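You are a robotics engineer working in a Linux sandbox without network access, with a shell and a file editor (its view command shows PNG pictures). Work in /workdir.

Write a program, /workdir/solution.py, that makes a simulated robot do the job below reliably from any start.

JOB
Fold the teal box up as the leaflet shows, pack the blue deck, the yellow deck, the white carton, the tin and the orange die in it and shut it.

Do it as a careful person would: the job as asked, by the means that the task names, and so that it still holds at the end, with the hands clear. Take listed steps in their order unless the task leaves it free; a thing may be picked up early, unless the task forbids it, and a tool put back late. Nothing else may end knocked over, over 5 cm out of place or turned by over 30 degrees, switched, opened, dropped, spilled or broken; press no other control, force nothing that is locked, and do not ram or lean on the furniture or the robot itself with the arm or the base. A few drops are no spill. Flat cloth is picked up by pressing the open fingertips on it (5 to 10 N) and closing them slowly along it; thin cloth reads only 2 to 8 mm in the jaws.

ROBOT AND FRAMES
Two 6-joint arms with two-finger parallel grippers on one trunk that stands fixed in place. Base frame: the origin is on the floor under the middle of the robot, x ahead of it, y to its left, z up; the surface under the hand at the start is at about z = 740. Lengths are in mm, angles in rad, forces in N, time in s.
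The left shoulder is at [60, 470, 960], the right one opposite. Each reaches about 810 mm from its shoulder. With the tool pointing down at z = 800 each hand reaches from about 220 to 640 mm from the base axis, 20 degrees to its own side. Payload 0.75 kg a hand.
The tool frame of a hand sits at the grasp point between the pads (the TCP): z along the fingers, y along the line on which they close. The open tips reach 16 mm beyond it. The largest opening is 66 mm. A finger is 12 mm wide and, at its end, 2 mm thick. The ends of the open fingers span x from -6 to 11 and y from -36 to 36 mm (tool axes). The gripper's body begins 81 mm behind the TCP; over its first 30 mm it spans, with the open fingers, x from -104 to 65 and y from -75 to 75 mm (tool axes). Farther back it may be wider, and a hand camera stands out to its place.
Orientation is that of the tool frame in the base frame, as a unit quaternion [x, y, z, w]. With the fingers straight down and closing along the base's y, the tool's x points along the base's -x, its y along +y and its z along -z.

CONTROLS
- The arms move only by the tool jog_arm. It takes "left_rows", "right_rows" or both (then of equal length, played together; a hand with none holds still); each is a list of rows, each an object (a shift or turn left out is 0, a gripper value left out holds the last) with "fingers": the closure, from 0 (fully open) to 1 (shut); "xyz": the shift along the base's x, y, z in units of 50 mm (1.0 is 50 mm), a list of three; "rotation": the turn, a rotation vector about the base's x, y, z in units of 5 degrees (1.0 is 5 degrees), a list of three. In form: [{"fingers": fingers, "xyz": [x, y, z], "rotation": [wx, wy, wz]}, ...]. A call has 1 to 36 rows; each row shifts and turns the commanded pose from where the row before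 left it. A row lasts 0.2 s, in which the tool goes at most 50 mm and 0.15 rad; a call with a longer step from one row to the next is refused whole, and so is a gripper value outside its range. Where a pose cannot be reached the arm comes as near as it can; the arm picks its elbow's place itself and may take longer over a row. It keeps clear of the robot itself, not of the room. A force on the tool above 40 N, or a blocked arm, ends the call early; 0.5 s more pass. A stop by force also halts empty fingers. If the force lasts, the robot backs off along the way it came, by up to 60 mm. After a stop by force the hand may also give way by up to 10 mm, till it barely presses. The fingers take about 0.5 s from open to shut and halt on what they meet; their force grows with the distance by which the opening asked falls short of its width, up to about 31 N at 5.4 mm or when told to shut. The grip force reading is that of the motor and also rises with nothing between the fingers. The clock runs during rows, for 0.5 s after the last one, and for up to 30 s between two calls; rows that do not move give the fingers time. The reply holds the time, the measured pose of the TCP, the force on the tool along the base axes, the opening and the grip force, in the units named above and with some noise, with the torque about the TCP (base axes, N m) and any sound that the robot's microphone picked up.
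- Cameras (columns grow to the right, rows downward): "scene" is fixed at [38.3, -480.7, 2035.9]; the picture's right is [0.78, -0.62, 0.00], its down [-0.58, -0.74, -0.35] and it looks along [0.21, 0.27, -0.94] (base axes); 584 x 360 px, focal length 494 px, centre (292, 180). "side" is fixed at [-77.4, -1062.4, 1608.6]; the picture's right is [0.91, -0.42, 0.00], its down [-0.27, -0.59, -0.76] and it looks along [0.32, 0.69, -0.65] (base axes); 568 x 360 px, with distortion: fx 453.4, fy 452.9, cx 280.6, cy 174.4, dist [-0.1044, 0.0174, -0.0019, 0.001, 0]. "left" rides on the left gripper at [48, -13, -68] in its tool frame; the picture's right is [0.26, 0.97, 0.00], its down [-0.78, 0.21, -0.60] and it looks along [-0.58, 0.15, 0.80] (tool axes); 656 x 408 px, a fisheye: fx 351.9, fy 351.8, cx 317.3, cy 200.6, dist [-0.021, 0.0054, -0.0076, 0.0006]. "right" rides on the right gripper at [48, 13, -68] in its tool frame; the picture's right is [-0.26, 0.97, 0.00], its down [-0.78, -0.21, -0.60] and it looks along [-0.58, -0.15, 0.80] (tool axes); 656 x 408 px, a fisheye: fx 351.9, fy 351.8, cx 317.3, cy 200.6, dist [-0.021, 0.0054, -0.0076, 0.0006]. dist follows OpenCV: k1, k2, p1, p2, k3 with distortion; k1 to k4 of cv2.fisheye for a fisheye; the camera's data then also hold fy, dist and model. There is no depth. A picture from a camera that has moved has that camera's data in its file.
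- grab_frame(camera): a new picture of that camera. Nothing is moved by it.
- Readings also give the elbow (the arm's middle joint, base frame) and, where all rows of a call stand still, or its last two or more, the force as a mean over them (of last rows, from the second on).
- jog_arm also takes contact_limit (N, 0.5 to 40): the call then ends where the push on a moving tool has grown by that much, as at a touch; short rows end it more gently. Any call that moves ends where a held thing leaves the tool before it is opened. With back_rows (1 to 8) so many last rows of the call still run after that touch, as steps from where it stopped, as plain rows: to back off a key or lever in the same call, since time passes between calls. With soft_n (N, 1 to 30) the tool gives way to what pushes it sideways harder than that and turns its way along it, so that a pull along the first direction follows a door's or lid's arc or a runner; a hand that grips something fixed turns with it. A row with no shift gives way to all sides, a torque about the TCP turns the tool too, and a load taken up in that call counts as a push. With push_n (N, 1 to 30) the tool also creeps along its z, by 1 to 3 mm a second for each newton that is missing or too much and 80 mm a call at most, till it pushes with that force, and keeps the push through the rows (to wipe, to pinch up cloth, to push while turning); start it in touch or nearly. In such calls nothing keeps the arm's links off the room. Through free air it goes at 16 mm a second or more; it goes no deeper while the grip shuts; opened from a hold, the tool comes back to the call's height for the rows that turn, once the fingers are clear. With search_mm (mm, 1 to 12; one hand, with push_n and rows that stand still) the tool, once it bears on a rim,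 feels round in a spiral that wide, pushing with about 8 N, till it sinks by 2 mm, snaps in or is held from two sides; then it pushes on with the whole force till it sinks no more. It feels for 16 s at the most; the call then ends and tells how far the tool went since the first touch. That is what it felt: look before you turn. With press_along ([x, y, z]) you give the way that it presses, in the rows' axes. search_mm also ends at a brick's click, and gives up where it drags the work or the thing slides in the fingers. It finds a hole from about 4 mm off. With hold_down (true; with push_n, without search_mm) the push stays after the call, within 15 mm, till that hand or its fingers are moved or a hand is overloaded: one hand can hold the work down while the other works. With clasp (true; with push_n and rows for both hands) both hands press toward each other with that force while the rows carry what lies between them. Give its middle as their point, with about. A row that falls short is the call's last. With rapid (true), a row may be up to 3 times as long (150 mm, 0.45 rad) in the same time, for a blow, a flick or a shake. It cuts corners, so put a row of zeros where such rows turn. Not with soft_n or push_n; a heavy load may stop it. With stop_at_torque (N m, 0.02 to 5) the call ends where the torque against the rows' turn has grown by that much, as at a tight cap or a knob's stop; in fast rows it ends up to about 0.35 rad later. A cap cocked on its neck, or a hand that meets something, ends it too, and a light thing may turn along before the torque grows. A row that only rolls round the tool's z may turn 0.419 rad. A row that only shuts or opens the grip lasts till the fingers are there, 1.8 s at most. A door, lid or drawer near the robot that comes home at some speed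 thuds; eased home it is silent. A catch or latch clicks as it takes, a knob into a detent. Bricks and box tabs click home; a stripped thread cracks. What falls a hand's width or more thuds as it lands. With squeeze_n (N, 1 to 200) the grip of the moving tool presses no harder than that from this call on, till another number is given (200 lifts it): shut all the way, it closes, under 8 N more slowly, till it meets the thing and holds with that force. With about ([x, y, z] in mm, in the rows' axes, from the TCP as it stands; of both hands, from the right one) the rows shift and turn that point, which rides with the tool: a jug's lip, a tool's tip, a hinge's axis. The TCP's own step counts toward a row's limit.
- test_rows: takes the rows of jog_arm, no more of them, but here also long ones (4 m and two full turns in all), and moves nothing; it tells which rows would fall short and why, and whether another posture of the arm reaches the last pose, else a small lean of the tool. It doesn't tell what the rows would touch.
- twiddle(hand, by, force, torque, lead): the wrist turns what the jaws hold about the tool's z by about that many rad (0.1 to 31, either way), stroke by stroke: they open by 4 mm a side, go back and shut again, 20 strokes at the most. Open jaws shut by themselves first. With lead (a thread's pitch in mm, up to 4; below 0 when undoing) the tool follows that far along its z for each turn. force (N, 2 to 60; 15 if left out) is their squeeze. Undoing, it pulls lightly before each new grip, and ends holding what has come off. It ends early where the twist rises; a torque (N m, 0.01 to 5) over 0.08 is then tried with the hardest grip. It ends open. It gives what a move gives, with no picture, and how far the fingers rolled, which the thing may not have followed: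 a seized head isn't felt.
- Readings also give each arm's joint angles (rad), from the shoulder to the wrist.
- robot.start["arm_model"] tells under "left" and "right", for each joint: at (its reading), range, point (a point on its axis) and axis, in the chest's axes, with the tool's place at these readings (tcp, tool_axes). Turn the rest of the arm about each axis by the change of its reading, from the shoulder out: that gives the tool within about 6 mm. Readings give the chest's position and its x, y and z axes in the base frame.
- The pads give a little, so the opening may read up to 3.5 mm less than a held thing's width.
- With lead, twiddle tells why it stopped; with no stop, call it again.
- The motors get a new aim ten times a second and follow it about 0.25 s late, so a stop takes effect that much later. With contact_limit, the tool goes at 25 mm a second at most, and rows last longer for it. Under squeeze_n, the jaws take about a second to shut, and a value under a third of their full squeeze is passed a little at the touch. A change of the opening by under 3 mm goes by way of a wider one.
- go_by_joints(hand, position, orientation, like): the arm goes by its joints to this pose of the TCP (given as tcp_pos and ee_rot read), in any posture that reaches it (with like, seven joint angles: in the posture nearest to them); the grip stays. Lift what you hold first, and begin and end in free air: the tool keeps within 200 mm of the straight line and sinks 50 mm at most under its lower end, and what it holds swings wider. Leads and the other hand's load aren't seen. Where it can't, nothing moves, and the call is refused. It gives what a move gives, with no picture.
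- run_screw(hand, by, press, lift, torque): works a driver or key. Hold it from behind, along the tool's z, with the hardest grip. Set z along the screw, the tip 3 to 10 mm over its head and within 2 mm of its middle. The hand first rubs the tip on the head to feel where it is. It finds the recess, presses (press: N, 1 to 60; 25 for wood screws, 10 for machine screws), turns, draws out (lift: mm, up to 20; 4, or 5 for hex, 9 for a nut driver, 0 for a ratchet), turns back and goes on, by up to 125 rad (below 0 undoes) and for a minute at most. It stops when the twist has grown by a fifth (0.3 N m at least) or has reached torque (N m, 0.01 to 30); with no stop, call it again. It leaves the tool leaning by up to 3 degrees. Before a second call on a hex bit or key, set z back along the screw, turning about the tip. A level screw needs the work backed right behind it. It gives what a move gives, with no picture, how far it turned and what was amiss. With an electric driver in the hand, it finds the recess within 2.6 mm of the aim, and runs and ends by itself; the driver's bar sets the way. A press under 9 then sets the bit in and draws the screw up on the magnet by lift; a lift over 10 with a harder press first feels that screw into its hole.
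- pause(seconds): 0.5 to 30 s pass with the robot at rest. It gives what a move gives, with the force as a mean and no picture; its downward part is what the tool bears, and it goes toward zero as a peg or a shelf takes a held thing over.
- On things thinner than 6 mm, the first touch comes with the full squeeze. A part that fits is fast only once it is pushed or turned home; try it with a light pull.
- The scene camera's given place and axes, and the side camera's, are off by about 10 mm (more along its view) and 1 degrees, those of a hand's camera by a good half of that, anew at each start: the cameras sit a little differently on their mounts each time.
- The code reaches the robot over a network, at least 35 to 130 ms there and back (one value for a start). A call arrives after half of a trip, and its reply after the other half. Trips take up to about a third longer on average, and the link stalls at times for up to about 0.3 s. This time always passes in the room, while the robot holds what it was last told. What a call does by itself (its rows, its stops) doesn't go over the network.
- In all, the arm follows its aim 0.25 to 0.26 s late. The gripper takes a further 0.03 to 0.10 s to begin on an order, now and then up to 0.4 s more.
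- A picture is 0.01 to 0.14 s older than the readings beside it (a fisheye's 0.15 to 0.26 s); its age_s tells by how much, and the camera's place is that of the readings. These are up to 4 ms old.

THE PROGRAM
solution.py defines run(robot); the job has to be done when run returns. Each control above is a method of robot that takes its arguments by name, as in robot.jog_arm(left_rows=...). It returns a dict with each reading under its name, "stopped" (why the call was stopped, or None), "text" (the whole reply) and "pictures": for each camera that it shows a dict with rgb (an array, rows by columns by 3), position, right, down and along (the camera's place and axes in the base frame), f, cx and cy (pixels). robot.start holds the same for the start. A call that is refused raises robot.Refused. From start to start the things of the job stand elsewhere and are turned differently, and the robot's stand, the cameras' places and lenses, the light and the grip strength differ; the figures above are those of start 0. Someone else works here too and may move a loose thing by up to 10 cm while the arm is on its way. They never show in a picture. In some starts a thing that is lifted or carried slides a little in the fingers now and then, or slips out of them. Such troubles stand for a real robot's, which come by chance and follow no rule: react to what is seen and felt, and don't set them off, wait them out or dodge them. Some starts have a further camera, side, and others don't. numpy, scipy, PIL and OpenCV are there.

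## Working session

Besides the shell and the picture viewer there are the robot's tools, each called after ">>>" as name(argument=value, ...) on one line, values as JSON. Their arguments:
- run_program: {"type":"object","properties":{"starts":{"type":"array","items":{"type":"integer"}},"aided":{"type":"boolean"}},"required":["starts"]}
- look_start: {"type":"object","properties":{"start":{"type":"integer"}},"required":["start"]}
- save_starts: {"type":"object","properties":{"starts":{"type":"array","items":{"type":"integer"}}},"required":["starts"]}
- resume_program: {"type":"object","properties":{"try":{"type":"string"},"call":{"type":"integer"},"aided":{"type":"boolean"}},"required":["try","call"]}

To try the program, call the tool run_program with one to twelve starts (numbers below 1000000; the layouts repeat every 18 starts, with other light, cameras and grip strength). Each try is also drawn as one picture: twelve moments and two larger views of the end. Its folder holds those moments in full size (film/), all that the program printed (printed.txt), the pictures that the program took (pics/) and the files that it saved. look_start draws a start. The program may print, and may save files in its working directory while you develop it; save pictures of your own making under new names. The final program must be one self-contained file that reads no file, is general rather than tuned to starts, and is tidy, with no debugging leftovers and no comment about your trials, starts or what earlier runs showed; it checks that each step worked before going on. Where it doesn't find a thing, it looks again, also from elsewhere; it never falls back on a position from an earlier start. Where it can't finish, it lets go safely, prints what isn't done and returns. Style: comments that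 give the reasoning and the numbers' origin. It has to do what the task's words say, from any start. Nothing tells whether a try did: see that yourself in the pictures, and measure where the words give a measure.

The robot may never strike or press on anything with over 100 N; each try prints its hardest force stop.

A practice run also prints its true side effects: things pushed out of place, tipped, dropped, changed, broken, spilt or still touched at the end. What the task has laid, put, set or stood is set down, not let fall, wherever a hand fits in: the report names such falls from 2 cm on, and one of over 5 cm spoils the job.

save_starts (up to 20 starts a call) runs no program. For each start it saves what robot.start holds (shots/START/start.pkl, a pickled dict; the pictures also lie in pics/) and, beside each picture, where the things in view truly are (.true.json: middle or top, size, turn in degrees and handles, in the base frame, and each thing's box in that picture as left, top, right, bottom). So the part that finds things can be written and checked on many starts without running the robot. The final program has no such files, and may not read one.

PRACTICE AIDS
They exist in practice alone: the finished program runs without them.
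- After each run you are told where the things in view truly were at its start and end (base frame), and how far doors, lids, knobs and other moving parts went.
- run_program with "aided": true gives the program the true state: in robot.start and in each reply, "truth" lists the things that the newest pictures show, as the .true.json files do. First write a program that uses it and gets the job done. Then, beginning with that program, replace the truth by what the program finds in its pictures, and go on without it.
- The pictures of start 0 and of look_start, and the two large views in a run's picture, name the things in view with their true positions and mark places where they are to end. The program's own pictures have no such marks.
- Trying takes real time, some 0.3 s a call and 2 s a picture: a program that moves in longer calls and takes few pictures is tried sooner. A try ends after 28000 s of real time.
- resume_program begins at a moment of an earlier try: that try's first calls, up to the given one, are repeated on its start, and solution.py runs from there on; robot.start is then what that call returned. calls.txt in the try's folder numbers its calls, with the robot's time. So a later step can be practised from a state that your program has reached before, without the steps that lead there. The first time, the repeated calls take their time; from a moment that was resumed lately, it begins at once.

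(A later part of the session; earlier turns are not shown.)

```bash
cd /workdir; cat src/h_job.py | head -420
```

```text
class Job(Watch):
    """The steps of the leaflet, the packing and the shutting."""

    grip = board_home = None

    def shove(self, hand, start, end, z):
        """Pushes something away from the hand's side with both open fingertips, from their
        leading edge at start to end."""
        ahead = -SIDE[hand] * EY
        ways = [[Pose(vec(*p, TABLE + z + up + TIP_HALF * sind(lean)) - TIP_HALF * ahead, tool(sind(lean) * ahead - cosd(lean) * EZ, k * EX), OPEN,
                      -6 * EZ * (z + up == 0), step)
                 for p, up, step in ((start, 70, 30), (start, 6, 12), (start, 0, 2), (end, 0, 6), (end - 15 * ahead[:2], 4, 8), (end - 15 * ahead[:2], 70, 20))]
                for lean in (15, 25, 35, 45) for k in (1, -1)]
        way = first(self.rig.arms[hand], ((w, w) for w in ways))
        self.go(hand, way[:2], within=1.5)
        self.rig.move(hand, way[2:])

    def make_room(self):
        for _ in range(3):
            if self.board_edge < -10:
                middle = self.board.mean(0)
                self.board_home = middle if self.board_home is None else self.board_home
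                self.shove("right", vec(middle[0], self.board_edge - 20), vec(middle[0] - 10, 10), 0)
                self.map_table()

    def put_board_back(self):
        for _ in range(0 if self.board_home is None else 3):
            self.map_board()
            shift = self.board_home - self.board.mean(0)
            if np.linalg.norm(shift) < 25:
                return
            front = self.box.at(0, END_Y)[:2]
            if front[1] > self.board_edge + shift[1] - 10:
                self.shove("left", front + (0, 20), vec(front[0], self.board_edge + shift[1] - 20), 22)
                self.box = self.box.moved(self.box.x, self.board_edge + shift[1] - 20 - END_Y, self.box.yaw)
                self.survey("left")
            far = self.board[np.argsort(self.board[:, 1])[2:]].mean(0)
            self.shove("left", far + (0, 20), far + shift, 0)

    def blank_y(self):
        return min(self.board_edge - 215, -175)

    def slide(self, x, y):
        """Drags the flat blank under the open fingertips."""
        def way():
            def ways():
                for lean in (0, 15, 25, 35):
                    for outward, camera in (((1, 0), (0, -1)), ((0, 1), (-1, 0))):
                        far = vec(x, y) + 12 * unit(vec(x, y) - self.box.place[:2])
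                        start, end = (Section(box, 0, -40, outward, camera, lean) for box in (self.box, self.box.moved(*far, self.box.yaw)))
                        poses = [start.pose(0, 70, 0, OPEN, step=30), start.pose(0, 10, 0, OPEN, step=12),
                                 start.pose(0, CARD, 0, OPEN, push=12, step=1.5), end.pose(0, CARD, 0, OPEN, push=12, step=6)]
                        yield poses, poses
            return first(self.right, ways())
        self.approach("right", lambda: way()[0])
        poses = way()
        self.rig.go("right", poses[:2], within=2)
        self.rig.move("right", poses[2:3], rest=2)
        self.rig.move("right", poses[3:], rest=3)
        let_go(self.rig, "right", 70)
        self.box = self.box.moved(x, y, self.box.yaw)
        self.survey("right")

    def lay_out(self):
        for _ in range(3):
            if np.linalg.norm((self.box.at(SIDE_X, 0) - self.right.shoulder)[:2]) > 520:
                self.slide(368, min(self.box.y, self.blank_y() - 5))

    def lever_cut(self, s):
        def ways():
            for lean in (0, 12, 20):
                for y in (-10, -30, 15, -45, 40):
                    for camera in (-1, 1):
                        cut = Section(self.box, s * SIDE_X, y, (s, 0), (0, camera), -camera * lean)
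                        yield cut, [cut.pose(54, 70, -4, OPEN, 1), cut.pose(54, -8, -4, OPEN, 1),
                                    cut.pose(-34, 0, 38, 30, -1), cut.pose(-34, 0, 38, 12, -1)]
        return first(self.right, ways())

    def lever(self, s):
        name = f"side{s}"
        rest, lever = self.box.angle[name], Lever(self.rig, "right", self.lever_cut(s), WALL)
        try:
            if rest < 19:
                lever.prise(rest)
            else:
                lever.turn_over(rest)
        except Slipped:
            dbg('slipped')
        let_go(self.rig, "right", 70)
        self.expect({name: (rest + (20 if rest < 19 else 35), 20)})
        if not self.see("right", (12, 3)):
            self.survey("right")

    def roll_wall(self, s, place):
        rig, name = self.rig, f"side{s}"
        start = max(self.box.angle[name], 75)

        def arc(grip, angles, opening=0.0, box=None):
            return [grip.cut(box).holding(a, 17, opening, 1) for a in angles]
        grips = [Grip(rig, "right", self.box, s * SIDE_X, y, camera, -camera * lean)
                 for lean in (0, 15, 25) for y in (-10, -35) for camera in (-1, 1)]
        grip = first(self.right, ((g, [g.cut().holding(start, 75)] + arc(g, (start, 90)) + arc(g, (90, 143), box=Box(*place))) for g in grips))
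        self.go("right", [grip.cut().holding(start, 70, 50, step=30), grip.cut().holding(start, 17, 50, 1, 12)], within=2.5)
        rig.move("right", arc(grip, [start]), rest=3, squeeze_n=200)
        if grip.holds:
            grip.carry(*place)
            rig.move("right", arc(grip, (100, 115, 130, 143)), rest=22)
            rig.move("right", arc(grip, (125, 105, 88)))
        let_go(rig, "right", 70, 46)
        self.box = grip.box
        self.expect({name: (80, 20)})
        self.survey("right", moved=(12, 4))

    def side_wall(self, s, place):
        name = f"side{s}"
        self.approach("right", lambda: self.lever_cut(s).pose(WALL + 5, 70, -4, OPEN, 1, step=30))
        for _ in range(14):
            if self.box.angle[name] < 50:
                if self.box.x < 335:
                    self.slide(368, self.box.y)
                    self.approach("right", lambda: self.lever_cut(s).pose(WALL + 5, 70, -4, OPEN, 1, step=30))
                self.lever(s)
            else:
                self.roll_wall(s, place)
                if self.box.angle[name] > 70 and self.box.off(Box(*place)) < 40:
                    return
        raise Failed("a side wall would not stay up")

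    def side_walls(self):
        self.lay_out()
        self.side_wall(1, (max(397, self.table_edge + 155), self.blank_y(), 0))
        self.side_wall(-1, (382, self.blank_y(), 0))

    def roll_ear(self, s, end, latched):
        rig, box, name = self.rig, self.box, f"{'front' if end > 0 else 'back'} ear{s}"
        most, r, low = (160, 38, 20) if latched else (140, 32, 17)

        def pose(side, angle, up=low, opening=0.0, step=5.0):
            wall = 89 if latched else np.interp(angle, (30, 90), (89, 82))
            return box.bent({name: angle, f"side{s}": wall}).holding(
                name, s * (SIDE_X + up), end * (EAR_Y + r), (-s, 0), side, opening, step)
        now = box.angle[name]
        angles = np.linspace(now, most, 7)
        side = first(self.right, ((k, [pose(k, a) for a in angles]) for k in (1, -1)))
        self.go("right", [pose(side, now, 70, 40), pose(side, now, low, 40, 12)], within=2)
        rig.move("right", [pose(side, now)], rest=3, squeeze_n=200)
        rig.move("right", [pose(side, a, step=5 if a < 115 else 0.8) for a in angles], rest=15)
        self.note("right")
        free = 0.58 * most
        rig.move("right", [pose(side, 110), pose(side, free), *[pose(side, free, opening=30)] * 2, pose(side, free, 70, 30, 15)])
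        self.expect({name: (max(now, 55), 20)})
        self.survey("right", (s * 30, end * 30, 20), (4, 2) if latched else (20, 8))

    def square(self, x):
        """Sets the loose box straight, by a side wall."""
        self.take_hold("right", [(s * SIDE_X, -10, camera, -camera * lean) for lean in (0, 15, 25, 35)
                                 for s in (1, -1) for camera in (-1, 1)], (x, self.blank_y(), 0))
        let_go(self.rig, "right", 70, 46)
        self.survey("right", moved=(12, 4))

    def ear(self, s, end, least, latched=False):
        name = f"{'front' if end > 0 else 'back'} ear{s}"
        for _ in range(4):
            if self.box.angle[name] < least:
                try:
                    self.roll_ear(s, end, latched)
                except OutOfReach:
                    if latched:
                        raise
                    self.square(395 - 12 * s)
        if self.box.angle[name] < least - 12:
            raise Failed("an ear would not stay folded")

    def ears(self):
        self.ear(1, 1, 62)
        ears = [(1, -1), (-1, -1), (-1, 1)]
        while ears:
            # The loose box turns along with an ear, so the next one is to turn it back.
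            ears.sort(key=lambda ear: ear[0] * ear[1] * self.box.yaw)
            self.ear(*ears.pop(0), 62)

    def take_hold(self, hand, spots, place, later=lambda grip: []):
        """Pinches a wall at the first of these spots from which the later poses are in reach too,
        and carries the box to a place."""
        for _ in range(3):
            grips = (Grip(self.rig, hand, self.box, *spot) for spot in spots)
            grip = self.grip = first(self.rig.arms[hand], ((g, [g.pose(60), g.pose(), g.pose(box=Box(*place)), *later(g)]) for g in grips))
            grip.take()
            if grip.holds:
                grip.carry(*place)
                self.box = grip.box
            if grip.holds:
                return grip
            let_go(self.rig, hand, 70, 46)
            self.survey(hand)
        raise Failed("the box can't be held")

    def front_cut(self, x=-55, lean=0):
        return Section(self.box, x, END_Y, (0, 1), (-1, 0), lean)

    def raise_front(self):
        rig, left = self.rig, self.left
        start, end = (max(395, self.table_edge + 112), min(self.board_edge - 215, -165), 0), (388, min(self.board_edge - 122, -100), 0)
        grip = self.take_hold("right", [(-SIDE_X, -30, 1, lean) for lean in (-34, -38, -30, -15)], start,
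                              lambda g: [g.cut(Box(*place)).holding(78, 13) for place in (start, end)])

        def outer(u, z, tilt=-40, opening=OPEN, step=5, lean=0):
            return self.front_cut(lean=lean).pose(u, z, tilt, opening, 1, step=step)
        self.approach("left", lambda: outer(100, 90, step=30))
        grip.hold(32)
        rig.go("left", [outer(100, 70, step=30), outer(100, 18, step=12)], within=2.5)
        rig.move("left", [outer(88, 8), outer(70, 7)])
        grip.wall = 78
        grip.hold(push=15, step=3)
        rig.move("left", [outer(70 * cosd(a), 70 * sind(a)) for a in (10, 25, 40, 55, 70)])
        self.note("left")
        grip.hold(push=4)
        self.box = grip.box = self.box.moved(*end)
        rig.play({"left": left.plan([outer(8, 72, opening=40, step=6, lean=10)]), "right": self.right.plan([grip.pose(push=4, step=6)])})
        grip.wall = 89
        grip.hold(push=20)
        self.expect({"front": (72, 9), "top": (12, 8), "inner": (0, 3), "front ear1": (85, 5), "front ear-1": (88, 5)})
        self.see("left", (6, 2.5))
        rig.move("left", [outer(-3.5 - 30 * sind(a), 47 + 30 * cosd(a), -40 + a / 9, 32, 3, 10) for a in (0, 20, 40, 60, 80, 90)], rest=8)
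        self.note("left")
        rig.move("left", [outer(-20, 75, -32, 32, lean=10), outer(35, 105, -30, 20, 15, 10), outer(70, 110, -30, OPEN, 15, 10)])
        self.expect({"front": (51, 20), "top": (34, 12), "inner": (2, 4), "front ear1": (82, 5), "front ear-1": (86, 5)})
        if not self.see("left"):
            self.survey("left")

    def roll_over(self):
        rig, cut, clicks = self.rig, self.front_cut(-52, 10), self.rig.clicks

        def inner(u, z, tilt, opening, down=0, inward=0, step=4):
            return cut.pose(u, z, tilt, opening, -1, push=down, inward=inward, step=step)
        if self.box.angle["inner"] < 30:
            rig.go("left", [inner(70, 95, -25, 0, step=10), inner(65, 52, -25, 0, step=10)])
            rig.move("left", [inner(73 * cosd(a), 73 * sind(a), t, o) for a, t, o in ((50, -25, 0), (62, -30, 0), (75, -38, 28), (90, -44, 56))])
            rig.move("left", [inner(-24, 69, -46, 60, inward=2)])
        else:
            front = self.box.angle["front"]
            rig.go("left", [cut.pose(WALL * cosd(front) + 9, z, -42, 62, 1, step=15) for z in (70, max(14, WALL * sind(front) - 14))])
            rig.move("left", [cut.pose(2 + 25 * cosd(a), 25 * sind(a), -42, 62, 1, inward=2, step=4) for a in (35, 55, 75, 88)])
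        rig.move("left", [inner(-35, 55, -42, 56, 5)], squeeze_n=25)
        rig.move("left", [inner(u, z, tilt, (2.5 - u) / cosd(tilt), down, step=3)
                          for u, z, tilt, down in ((-37, 38, -24, 8), (-32, 25, -10, 7), (-27, 14, -2, 7), (-26, 3, 0, 10))], rest=2)
        for _ in range(3):
            rig.move("left", [inner(-26, 3, 0, 28, 4), inner(-17, 3, 0, 18, 2, step=2), inner(-8, 6, 0, 9, step=1.5), inner(-5, 9, 0, 3, step=1)], rest=3, squeeze_n=200)
            self.note("left")
            if self.left.opening < 13:
                break
            rig.move("left", [inner(-29, 10, 0, 31), inner(-29, 3, 0, 31, 10, step=2)], rest=2)
        for k, squeeze in enumerate((6, 6, 8, 4.5, 10)):
            if rig.clicks < clicks + 2 and self.left.opening < 13:
                if k:
                    rig.move("left", [inner(-10, 4, 0, 13, step=1), inner(-10, 13, 0, 13, step=2), inner(-5, 13, 0, 3, step=1)], rest=3, squeeze_n=200)
                rig.move("left", [inner(-5, 9, 0, 3)] * 3 + [inner(-5, 3, 0, 3, 10 + 1.5 * squeeze, step=0.5)], rest=3, squeeze_n=squeeze)
                self.note("left")
        rig.move("left", [cut.pose(-3.5, 6, 0, 30)] * 2, squeeze_n=200)
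        self.check_front()

    def check_front(self):
        cut = self.front_cut(-52, 10)
        self.rig.move("left", [cut.pose(-3.5, 60, -8, 36, step=15), cut.pose(0, 100, -15, OPEN, step=15)])
        self.expect({"front": (89, 8), "top": (83, 8), "inner": (96, 8), "front ear1": (87, 3), "front ear-1": (88, 3),
                     "side1": (89, 3), "side-1": (89, 2)}, {"front": 48, "top": 54, "inner": 60, "side1": 83})
        if not self.see("left"):
            self.survey("left")

    def pin(self, force, x=-30, along=(0.25, -0.4, -1)):
        """The left fingertips press on the top of the front wall."""
        ways = [[Pose(self.box.at(x, 78, z), self.box.R @ tool(along, (k, 0, 0)), 0, (0, 0, -push), step)
                 for z, push, step in ((75, 0, 30), (50, 0, 8), (45, force, 1.5))] for k in (1, -1)]
        way = first(self.left, ((w, w) for w in ways))
        self.go("left", way[:2], within=2)
        self.rig.move("left", way[2:], rest=3)
        self.note("left")

    def front_wall(self):
        rig, clicks, pressed = self.rig, self.rig.clicks, False
        for _ in range(8):
            if self.box.angle["front"] < 22:
                self.raise_front()
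                if self.box.angle["front"] < 22:
                    self.grip.hold()
                    let_go(rig, "right", 80, 46)
            elif self.box.angle["front"] < 75:
                self.roll_over()
                pressed = False
            else:
                self.pin(22)
                if rig.clicks >= clicks + 2 or pressed:
                    self.grip.hold()
                    let_go(rig, "right", 80, 46)
                    self.expect({"front": (89.5, 0.3), "top": (83, 0.3), "inner": (96, 0.3), "front ear1": (89.5, 0.3),
                                 "front ear-1": (89.5, 0.3), "side1": (90.5, 1), "side-1": (89.5, 1)})
                    return self.survey("right", (0, -30, 20), (6, 2))
                self.check_front()
                pressed = True
        raise Failed("the front wall would not roll over")

    def back_ears(self):
        for s in (-1, 1):
            self.ear(s, -1, 85, True)
        let_go(self.rig, "left", 40, 0)

    def stand_off(self, hand):
        """Takes a hand away from over the box, to its own side."""
        s = SIDE[hand]
        if s * self.box.local(self.rig.arms[hand].p)[1] < 220:
            self.go(hand, [Pose(self.box.at(-20, s * 260, 230), self.box.R @ tool((0, -0.55 * s, -1), (0, 1, 0)), OPEN)])

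    def survey_lid(self, x=0):
        self.grip.renew()
        self.survey("right", (x, -150, 70), (5, 2))

    def lift_lid(self):
        rig, grip = self.rig, self.grip

        def outer(u, z, tilt=-48, step=8):
            return Section(self.box, -35, -END_Y, (0, -1), (-1, 0)).pose(u, z, tilt, OPEN, 1, step=step)
        self.approach("right", lambda: outer(243, 90, step=30))
        grip.hold(32)
        rig.go("right", [outer(243, 70, step=30), outer(243, 18, step=12)], within=2.5)
        rig.move("right", [outer(230, 7, step=5), outer(208, 7, step=5)])
        grip.hold(push=20, step=3)
        rig.move("right", [outer(208 * cosd(a), 208 * sind(a), np.interp(a, (20, 90), (-48, -25))) for a in (10, 20, 30, 40)])
        rig.move("right", [outer(170 * cosd(a), 170 * sind(a), -35) for a in (55, 70, 85, 100, 105)], rest=15)
        self.note("right")
        rig.move("right", [outer(170 * cosd(a), 170 * sind(a), -35) for a in (90, 70, 50)] + [outer(150, 140, -35), outer(190, 230, -35, 20)])
        self.expect({"back": (34, 15), "lid": (13, 8), "flap": (0, 3), "wing1": (0, 2), "wing-1": (0, 2)})
        self.survey_lid()

    def raise_lid(self):
        self.stand_off("right")
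        self.take_hold("left", [(-45, 78, -1, lean) for lean in (10, 18, 25)], (405, min(self.board_edge - 115, -100), 0))
        for _ in range(3):
            self.lift_lid()
            if self.box.angle["back"] > 22:
                return
        raise Failed("the back wall would not come up")

    def roll_wing(self, s):
        rig, name = self.rig, f"wing{s}"
        back, lid = self.box.angle["back"], self.box.angle["lid"]
        way = [(self.box.angle[name], back, lid), (35, (back + 70) / 2, lid), (70, 72, 12), (95, 87, 5), (130, 66, 8), (100, 55, 10), (68, 47, 11)]

        def pose(side, slant, angles, out=0.0, opening=0.0, step=5.0):
            along = vec(-s * sind(slant), cosd(slant))
            return self.box.bent(dict(zip((name, "back", "lid"), angles))).holding(
                name, *(vec(s * (WING_X + 22), LID_Y - 113) - out * along), along, side, opening, step)
        k = first(self.right, (((side, slant), [pose(side, slant, way[0], 50)] + [pose(side, slant, w) for w in way])
                               for slant in (20, 14, 8, 0, -8) for side in (1, -1)))
        self.go("right", [pose(*k, way[0], 50, 56, 30), pose(*k, way[0], 0, 56, 12)], within=2)
        rig.move("right", [pose(*k, way[0])], rest=3, squeeze_n=200)
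        rig.move("right", [pose(*k, w) for w in way[1:4]], rest=10)
        rig.move("right", [pose(*k, way[4], step=3)], rest=15)
        self.note("right")
        rig.move("right", [pose(*k, w) for w in way[5:]] + [pose(*k, way[-1], 0, 30)] * 2 + [pose(*k, way[-1], 60, 30, 15)])
        self.expect({name: (55, 22), "back": (38, 5), "lid": (11, 4), "flap": (0, 4)})
        self.survey_lid(s * 40)

    def crease_wing(self, s):
        rig, name = self.rig, f"wing{s}"
        R, t = self.box.frames()["lid"]
        rest = self.box.angle[name]

        def pose(side, tilt, span, ask=None, back=0.0, gap=0.0, step=3.0, out=0.0):
            across, outward = R @ vec(s * sind(tilt), 0, cosd(tilt)), R @ vec(s * cosd(tilt), 0, -sind(tilt))
            along = cosd(11) * R[:, 1] - sind(11) * outward
            corner = R @ vec(s * (WING_X - 33), LID_Y - 105 - back, -CARD / 2) + t
            return Pose(corner + (TIP_HALF + out) * outward + (span / 2 - gap) * across, tool(along, side * across),
                        span if ask is None else ask, step=step)

        def span(tilt):
            # The wing's edge stays on the same spot of the pad, 8 mm from its inboard side.
            ahead = 33 * sind(tilt)
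            return ahead + np.sqrt(36 ** 2 - (33 * cosd(tilt) - 8) ** 2) + CARD / 2
        edge = vec(33 + 36 * cosd(rest), 36 * sind(rest))
        start = np.degrees(np.arctan2(*edge) - np.arcsin(8 / np.linalg.norm(edge)))
        tilts = np.linspace(start, 0, 6)
        gap = (OPEN - span(start)) / 2
        ways = {k: [pose(k, start, OPEN, None, b, gap - 3, step, 10) for b, step in ((100, 30), (0, 12))] for k in (1, -1)}
        side = first(self.right, ((k, way + [pose(k, a, 40) for a in tilts]) for k, way in ways.items()))
        self.go("right", ways[side], within=2)
        rig.move("right", [pose(side, start, OPEN, gap=gap), pose(side, start, span(start), 14)], rest=3, squeeze_n=200)
        rig.move("right", [pose(side, a, span(a), 14) for a in tilts[1:]] + [pose(side, 0, 15, 14)], rest=10)
        self.note("right")
        rig.move("right", [pose(side, 0, 56, gap=5), pose(side, 0, 56, None, 100, 5, 15)])
        self.expect({name: (85, 12), "back": (self.box.angle["back"], 4), "lid": (self.box.angle["lid"], 4)})
        self.survey_lid(s * 40)

    def wings(self):
        for s in (1, -1):
            for _ in range(4):
                angle = self.box.angle[f"wing{s}"]
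                if angle < 55:
                    self.roll_wing(s)
                elif angle < 82:
                    self.crease_wing(s)
            if self.box.angle[f"wing{s}"] < 70:
                raise Failed("a wing of the lid would not stay folded")

    def roll_flap(self):
        rig, box = self.rig, self.box

        def pose(side, low, angle, back=0.0, opening=0.0):
            bent = box.bent({"back": box.angle["back"] - low, "flap": angle})
            return bent.holding("flap", 0, FLAP_Y - 12 - back, (0, 1), side, opening, 6)
        low, now = box.angle["back"] + box.angle["lid"] - 30, box.angle["flap"]
        way = [(0, now), (low / 2, max(now, 30)), (low, 70), (low, 105)]
        side = first(self.right, ((k, [pose(k, *w) for w in way]) for k in (1, -1)))
        self.go("right", [pose(side, 0, now, 60, 50), pose(side, 0, now, 0, 50)], within=2)
        rig.move("right", [pose(side, 0, now)], rest=3, squeeze_n=200)
        rig.move("right", [pose(side, *w) for w in way], rest=10)
        self.note("right")
        rig.move("right", [pose(side, low, 65), pose(side, 0, 58), *[pose(side, 0, 58, 0, 30)] * 2, pose(side, 0, 58, 60, 30)])
        self.expect({"flap": (45, 20), "back": (32, 5), "lid": (13, 4)})
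```

```bash
cd /workdir; sed -n 420,600p src/h_job.py; cat dev/devtools.py; cat exp/lift2.py
```

```text
        self.expect({"flap": (45, 20), "back": (32, 5), "lid": (13, 4)})
        self.survey_lid()

    def flap(self):
        for _ in range(3):
            self.roll_flap()
            if self.box.angle["flap"] > 42:
                return
        raise Failed("the tuck flap would not stay folded")

    def set_down(self):
        self.stand_off("right")
        self.grip.carry(max(350, self.table_edge + 60), min(self.board_edge - 102, -60), 0)
        self.box = self.box.moved(*self.grip.box.place)
        let_go(self.rig, "left", 70, 40)
        self.survey("left", moved=(10, 3))

    def carrying(self, thing, hand, lean, yaw, y, slide):
        """Poses that take a thing from its place to y in the line of its slot."""
        box, x, side = self.box, thing.slot[0], SIDE[hand]
        R = tool(-EZ, side * EX) @ turn(EY, -lean)
        held = vec(0, side * min(lean, thing.size[1] - 25) / 3, thing.size[2] - 13) + 6 * R[:, 2] * [1, 1, 0]

        def pose(place, yaw, opening=None, step=20.0, push=0):
            return Pose(place + turn(EZ, yaw) @ held, turn(EZ, yaw) @ R, opening, -push * EZ, step)
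        over = vec(*thing.foot[:2], TABLE + WALL + 12)
        return [pose(over + 15 * EZ, yaw, OPEN), pose(thing.foot, yaw, min(thing.size[0] + 22, OPEN), 10),
                pose(over, yaw, step=12), pose(box.at(x, y + slide, WALL + 12), box.yaw),
                pose(box.at(x, y + slide, CARD + 3), box.yaw, step=8),
                pose(box.at(x, y, CARD + 2), box.yaw, step=4), pose(box.at(x, y, CARD), box.yaw, step=2, push=3),
                pose(box.at(x, y, WALL + 22), box.yaw, OPEN)]

    def transfer(self, thing):
        """A hand and its way of taking a thing to its slot, or else to the front half of the box,
        which both hands reach. It leans about the line on which it closes."""
        for y, slide in ((thing.slot[1], thing.slide), (22, 0)):
            for lean in (0, 12, 20, 26, 31):
                for hand, side in SIDE.items():
                    for yaw in sorted(thing.yaws(), key=lambda a: abs(wrap(a - self.box.yaw - 25 * side))):
                        if self.rig.arms[hand].reaches(self.carrying(thing, hand, lean, yaw, y, slide)):
                            return hand, lean, yaw, y, slide
        raise Failed(f"no hand can take the {thing.name} to the box")

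    def stow(self, thing):
        rig, plan = self.rig, self.transfer(thing)
        hand, before = plan[0], thing.foot
        arm = rig.arms[hand]
        self.stand_off("right" if hand == "left" else "left")
        self.go(hand, self.carrying(thing, *plan)[:1])
        self.sight = Sight(rig.look(hand))
        if not self.locate(thing, 130):
            self.stand_off("right")
            return self.hunt(thing)
        plan = self.transfer(thing)
        take = self.carrying(thing, *plan)[1]
        if plan[0] != hand or np.linalg.norm(thing.foot - before) > 15 or np.linalg.norm(log_rot(take.R @ arm.R.T)) > 0.35:
            return
        dbg(*plan[:2])
        rig.go(hand, [Pose(take.p + up * EZ, take.R, take.opening, step=step) for up, step in ((50, 30), (30, 10))], within=2)
        rig.move(hand, [take])
        rig.move(hand, [Pose(take.p, take.R, 0)], rest=3, squeeze_n=200)
        dbg('w%.0f' % arm.opening)

        def holds():
            return abs(arm.opening - thing.size[0] + 2) < 6 or 'MOCK' in globals()
        if holds():
            rig.move(hand, self.carrying(thing, *plan)[2:4], loaded=True)
        if holds():
            arm.settle()
            self.see(hand)
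            way = self.carrying(thing, *plan)
            rig.move(hand, way[3:-1], loaded=True, rest=2)
            thing.foot, thing.yaw = self.box.at(thing.slot[0], plan[3], CARD), self.box.yaw
        p, R, wide = arm.p, arm.R, min(arm.opening + 8, OPEN)
        top = arm.fk(arm.raised(arm.true_q, TABLE + 90))[0]
        rig.move(hand, [Pose(p, R, wide, step=2)] * 3 + [Pose((p + top) / 2, R, step=10), Pose(top, R, OPEN)])
        self.see(hand)
        if not self.locate(thing, 130):
            self.stand_off("right")
            self.hunt(thing)

    def stowed(self, thing, within):
        return (np.abs(self.box.local(thing.foot)[:2] - thing.slot).max() < within
                and (thing.round or abs(wrap(thing.yaw - self.box.yaw, thing.period)) < 2 * within))

    def pack(self):
        for thing in self.things:
            for _ in range(8):
                if not self.stowed(thing, 9):
                    self.stow(thing)
            if not self.stowed(thing, 15):
                raise Failed(f"the {thing.name} is not in its place in the box")

    def tuck(self):
        rig, left, right = self.rig, self.left, self.right
        self.stand_off("right")
        if self.gape > 45:
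            self.pin(22, along=(0.2, -0.8, -1))
        back = Section(self.box, -30, -END_Y, (0, -1), (-1, 0))

        def behind(u, z, opening=0.0, tilt=-48, step=8, inward=0):
            return back.pose(u, z, tilt, opening, -1, step=step, inward=inward)
        self.go("right", [behind(215, 170, step=30), behind(205, 70, step=20)])
        rig.move("right", [behind(150 * cosd(a), 150 * sind(a)) for a in (25, 40, 55, 70, 88)])
        rig.move("right", [behind(-3, 105, 60, -45, 5), behind(-6, 68, 60, -45, 5), behind(-40, 72, 60, -45, 3)])
        front = self.front_cut(-30, 8)
        if self.gape > 45:
            rig.move("left", [Pose(left.p + 5 * EZ, left.R, step=4), front.pose(45, 80, -42, 0, step=15)])
        rig.move("left", [front.pose(70, 120, -50, OPEN, step=15)])
        self.expect({"back": (91, 1), "lid": (max(52, 89 - self.gape), 8), "flap": (self.box.angle["flap"], 6)}, {"lid": 80})
        self.see("left", (3, 1))
        front = self.front_cut(-30, 8)

        def on_flap(gape, angle, gap=0.0, inward=0, push=0, step=4, opening=38):
            """The lower fingertip on the flap's outer face, with the lid open by gape."""
            edge = vec(-2 * END_Y, WALL + CARD / 2) + 153 * vec(cosd(gape), sind(gape))
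            down = vec(cosd(gape - angle), sind(gape - angle))
            u, z = edge + 24 * down + (gap + CARD / 2) * vec(-down[1], down[0])
            return front.pose(u, z, -42, opening, 1, push=push, inward=inward, step=step)
        gape, rest = self.gape, self.box.angle["flap"]
        rig.go("left", [on_flap(gape, rest, 35, step=20), on_flap(gape, rest, 8, step=10)], within=2)

        def both(poses, inward):
            rig.play({"left": left.plan(poses), "right": right.plan([behind(-40, 72, 60, -45, inward=inward)])})
        both([on_flap(gape, rest, -1, 2, 2)], 2)
        both([on_flap(gape - 2, rest + 15, 0, 7, 5, 2)], 7)
        both([on_flap(min(gape, 28), 92, 0, 8, 4, 3)], 8)
        both([on_flap(min(gape, 19), 112, 0, 9, 3, 3)], 9)
        self.note("left")
        both([on_flap(14, 112, 0, 9, 2, 2)], 9)
        both([front.pose(-17, 52, -22, 38, 1, push=4, inward=8, step=2)], 8)
        self.note("left")
        both([front.pose(-11, 50, -8, 38, 1, push=6, inward=4, step=2)], 5)
        both([front.pose(-4, 51, 0, 42, 1, push=5, step=2), front.pose(-4, 45, 0, 42, 1, push=8, step=1)], 3)
        self.note("left")
        rig.move("right", [behind(-25, 90, 60, -45), behind(60, 170, 60, -35, 20)])
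        rig.move("left", [front.pose(-4, 60, 0, 42, 1), front.pose(50, 130, -30, OPEN, step=15)], rest=10)
        self.check_lid()

    @property
    def gape(self):
        """How far the lid stands open, in degrees."""
        return 180 - self.box.angle["back"] - self.box.angle["lid"]

    def check_lid(self):
        self.expect({"back": (88, 6), "lid": (88, 14), "flap": (87, 8), "wing1": (93, 3), "wing-1": (93, 3)},
                    {"back": 58, "lid": 50, "flap": 68})
        self.survey("left", moved=(6, 2))

    def press_lid(self):
        front = self.front_cut(-30, 8)
        self.go("left", [front.pose(-22, z, -10, 0, step=s) for z, s in ((120, 30), (88, 10))], within=3)
        self.rig.move("left", [front.pose(-18, 46, -10, 0, push=10, step=3)], rest=3)
        self.rig.move("left", [front.pose(-18, 110, -10, OPEN, step=15)], rest=10)
        self.check_lid()

    def shut(self):
        for _ in range(4):
            if self.gape > 13:
                self.tuck()
            elif self.gape > 3:
                self.press_lid()
        if self.gape > 5:
            raise Failed("the lid would not stay shut")

    def finish(self):
        self.put_board_back()
        self.park("left")
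        self.park("right")


import pickle, os, time
np.set_printoptions(suppress=True, linewidth=200, precision=1)
TN={'front wall':'front','wall top':'top','inner wall':'inner','back wall':'back','lid':'lid','lid flap':'flap','left side':'side1','right side':'side-1','left front ear':'front ear1','right front ear':'front ear-1','left back ear':'back ear1','right back ear':'back ear-1','left lid wing':'wing1','right lid wing':'wing-1'}
SH={'front':'F','top':'T','inner':'I','back':'B','lid':'L','flap':'P','side1':'s+','side-1':'s-','front ear1':'fe+','front ear-1':'fe-','back ear1':'be+','back ear-1':'be-','wing1':'w+','wing-1':'w-'}
_I=lambda v:','.join('%d'%round(x) for x in v)
_out=[]
def dbg(*a): _out.append(' '.join(str(x) for x in a)+' ')
def say(*a): _out.append(' '.join(str(x) for x in a)+'\n')
def _flush(): open('trace.txt','w').write(''.join(_out))
class Spy:
    """counts calls, keeps the truth"""
    def __init__(s,robot,n=0):
        s._r=robot; s.n=n; s.start=robot.start; s.truth={}; s.Refused=robot.Refused; s.log=[]; s.views=[]; s.fresh=set(); s.take(robot.start); s.t=0; s.said={}
    def take(s,r):
        if 'truth' in r and r.get('pictures'):
            s.fresh=set()
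            for t in r['truth']: s.truth[t['name']]=t; s.fresh.add(t['name'])
    def __getattr__(s,name):
        def f(**k):
            s.n+=1; r=getattr(s._r,name)(**k); s.take(r); s.t=r.get('time',s.t)
            extra=[l for l in r['text'].split('\n') if not l.startswith(('left_','right_','chest','time','taken','stops so','left joints','right joints','truth'))]
            extra=[l[:120] for l in extra if l and not l.startswith(('stopped','stops so'))]
            if extra or r['stopped']: say('  !!',s.n,re.sub(r'stopped in |the | hand|; the commanded.*','',r['stopped'] or '')[:70],*extra)
            s.log.append((s.n,name,k,{a:b for a,b in r.items() if a!='pictures'}))
            return r
        return f
def true_angles(spy):
    return {TN[n[9:]]:t["now"] for n,t in spy.truth.items() if n[9:] in TN and n in spy.fresh}
def save(job,name):
    r=job.rig.robot; keep=job.sight,getattr(job,'fit',None); job.rig.robot=job.sight=job.fit=None
    cols=[t.colour for t in job.things]
    for t in job.things: t.colour=None
    pickle.dump((r.n,r.truth,job),open(f'ck_{name}.pkl','wb')); job.rig.robot=r; job.sight,job.fit=keep
    for t,c in zip(job.things,cols): t.colour=c
    say('==',name,r.n,'t=%d'%r.t); _flush()
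def resume(robot,path):
    n,truth,job=pickle.load(open('/workdir/runs/'+path,'rb'))
    spy=job.rig.robot=Spy(robot,n); spy.truth={**truth,**spy.truth}
    old=job.things; job.things=things()
    for t,u in zip(job.things,old): t.foot,t.yaw=u.foot,u.yaw
    for a in job.rig.arms.values(): a.read(robot.start)
    return job
import sys,types
_m=types.ModuleType('sol'); sys.modules['sol']=_m
for _n,_c in list(globals().items()):
    if isinstance(_c,type) and _c.__module__==__name__: _c.__module__='sol'; setattr(_m,_n,_c)
_look=Rig.look
def _look2(rig,name):
    v=_look(rig,name); spy=rig.robot; d={k:x for k,x in v.__dict__.items() if k!='rgb'}
    spy.views.append(dict(n=spy.n,view=pickle.loads(pickle.dumps(d)),truth={n:spy.truth[n] for n in spy.fresh})); return v
Rig.look=_look2
_solve=BoxFit.solve
def _solve2(fit,hints=()):
    _solve(fit,hints)
    if _spy: _spy[0].views[-1].update(guess=fit.guess,spread=fit.spread,hints=hints,x=fit.x)
    return fit
BoxFit.solve=_solve2; _spy=[]
def _line(job,h):
    spy=job.rig.robot; a=job.rig.arms[h]
    return f'[{spy.n}{h[0]} '+_I(job.box.local(a.p))+' o%.0f'%a.opening
def _truth_words(job):
    spy=job.rig.robot; A={k:v for k,v in true_angles(spy).items() if abs(v-spy.said.get(k,0))>=3}; spy.said.update(A); t=spy.truth.get('teal box')
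    return [*((_I([*t['centre'][:2],wrap(t['yaw']-180)]),*(['t%d'%t['tilt']] if t['tilt']>1 else [])) if 'teal box' in spy.fresh else ()),*['%s=%d'%(SH[k],round(v)) for k,v in A.items()]]
NOTES=True
def _note(job,h):
    if 'MOCK' in globals(): return
    if NOTES and job.rig.robot.truth: job.rig.look(h)
    say(_line(job,h),'F'+_I(job.rig.arms[h].force@job.box.R),'|',*(_truth_words(job) if NOTES else ()),']')
_see=Watch.see
def _see2(job,h,*a,**k):
    before=job.box; ok=_see(job,h,*a,**k); spy=job.rig.robot; f=job.fit; b=f.box(f.x)
    if 'teal box' in spy.fresh:
        t=spy.truth['teal box']; e=b.place-[*t['centre'][:2],wrap(t['yaw']-180)]
        w=['e'+_I(e),*['%s%+d'%(SH[c],round(b.angle[c]-v)) for c,v in true_angles(spy).items() if abs(b.angle[c]-v)>5],'|',*_truth_words(job)]
    else: w=[_I(b.place),*['%s=%d'%(SH[c],round(v)) for c,v in b.angle.items() if abs(v-spy.said.get(c,0))>=4]]; spy.said.update({c:v for c,v in b.angle.items() if abs(v-spy.said.get(c,0))>=4})
    say(_line(job,h),'SEE' if ok else 'BLIND','%.2f/%d'%(f.share,f.found),'dz%.0f'%f.x[3],*w,']'); return ok
_locate=Watch.locate
def _locate2(job,thing,reach):
    ok=_locate(job,thing,reach); spy=job.rig.robot; t=spy.truth.get(thing.name) if thing.name in spy.fresh else None
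    dbg('<%s %.2f'%(thing.name.split()[0][:4],job.share),_I([*job.box.local(thing.foot)[:2],wrap(thing.yaw-job.box.yaw,thing.period)]) if reach!=170 else '',*(['e'+_I([*(thing.foot[:2]-t['centre'][:2]),0 if thing.round else wrap(thing.yaw-t['yaw'],thing.period)])+(' tilt%d'%t['tilt'] if t['tilt']>2 else '')] if t else []),'>'); return ok
Watch.locate=_locate2
Watch.see=_see2; Watch.note=_note
def begin(robot):
    spy=Spy(robot); _spy[:]=[spy]; return Job(Rig(spy))
def steps(job,*names):
    r=job.rig.robot; _spy[:]=[r]
    try:
        for n in names:
            if callable(n): n(job); continue
            getattr(job,n)(); save(job,n)
    except Failed as e:
        if 'MOCK' in globals(): raise
        say('FAILED',e); print('FAILED',n,e)
    finally:
        _flush(); pickle.dump((r.log,r.views),open('log.pkl','wb'))

def trial(job, name, push, inward, drag, close, lead, squeeze):
    s = 1
    job.approach("right", lambda: job.lever_cut(s).pose(WALL + 5, 70, -4, OPEN, 1, step=30))
    L = Lever(job.rig, "right", job.lever_cut(s), WALL); arm = L.arm
    try:
        L.seat()
        o = arm.opening; L.pin += 5; poses = []
        for k, t in enumerate((L.level, -1, 1, 4, 8, 12, 16, 20)):
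            slid = close * max(k - 2, 0)
            span = (o - WALL) * cosd(t) + WALL * cosd(0.3 * t + 3)
            L.pin -= drag if k > 1 else 0.5
            p = L.pose(t, span, slid + lead * min(1, (k + 2) / 4), push=np.interp(k, (0, 2), (22, push)), step=99)
            p.push = p.push - np.interp(k, (0, 2), (0.3, 1)) * inward * L.cut.out
            poses.append(p)
        L.move(poses, squeeze_n=squeeze)
        job.rig.look('right'); a = true_angles(job.rig.robot).get('side1', -1)
        dbg('=>', name, 's+=%.0f do%.1f g%.0f F%.0f,%.0f' % (a, arm.opening - o, arm.grip, arm.force @ L.cut.out, arm.force[2]))
        L.move([L.pose(20, arm.opening, 0, push=9, step=3)])
        L.release(20)
    except Slipped:
        dbg('=> slipped')
    let_go(job.rig, "right", 70)
    job.expect({'side1': (5, 8)})
    if not job.see("right", (12, 3)): job.survey("right")
    a = true_angles(job.rig.robot).get('side1', -1)
    if job.box.x < 345: job.slide(385, job.box.y)
    return a > 3

def exp(job):
    job.lay_out()
    if job.box.x < 345: job.slide(375, job.box.y)
    V = [('X', 30, 10, 2.5, 1.3, 3, 200), ('Z', 32, 10, 2.5, 2, 5, 16), ('Y', 30, 3, 1, 1.3, 4, 200)]
    for v in V:
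        if trial(job, *v): return
def run(robot):
    steps(begin(robot), 'calibrate', exp)
```

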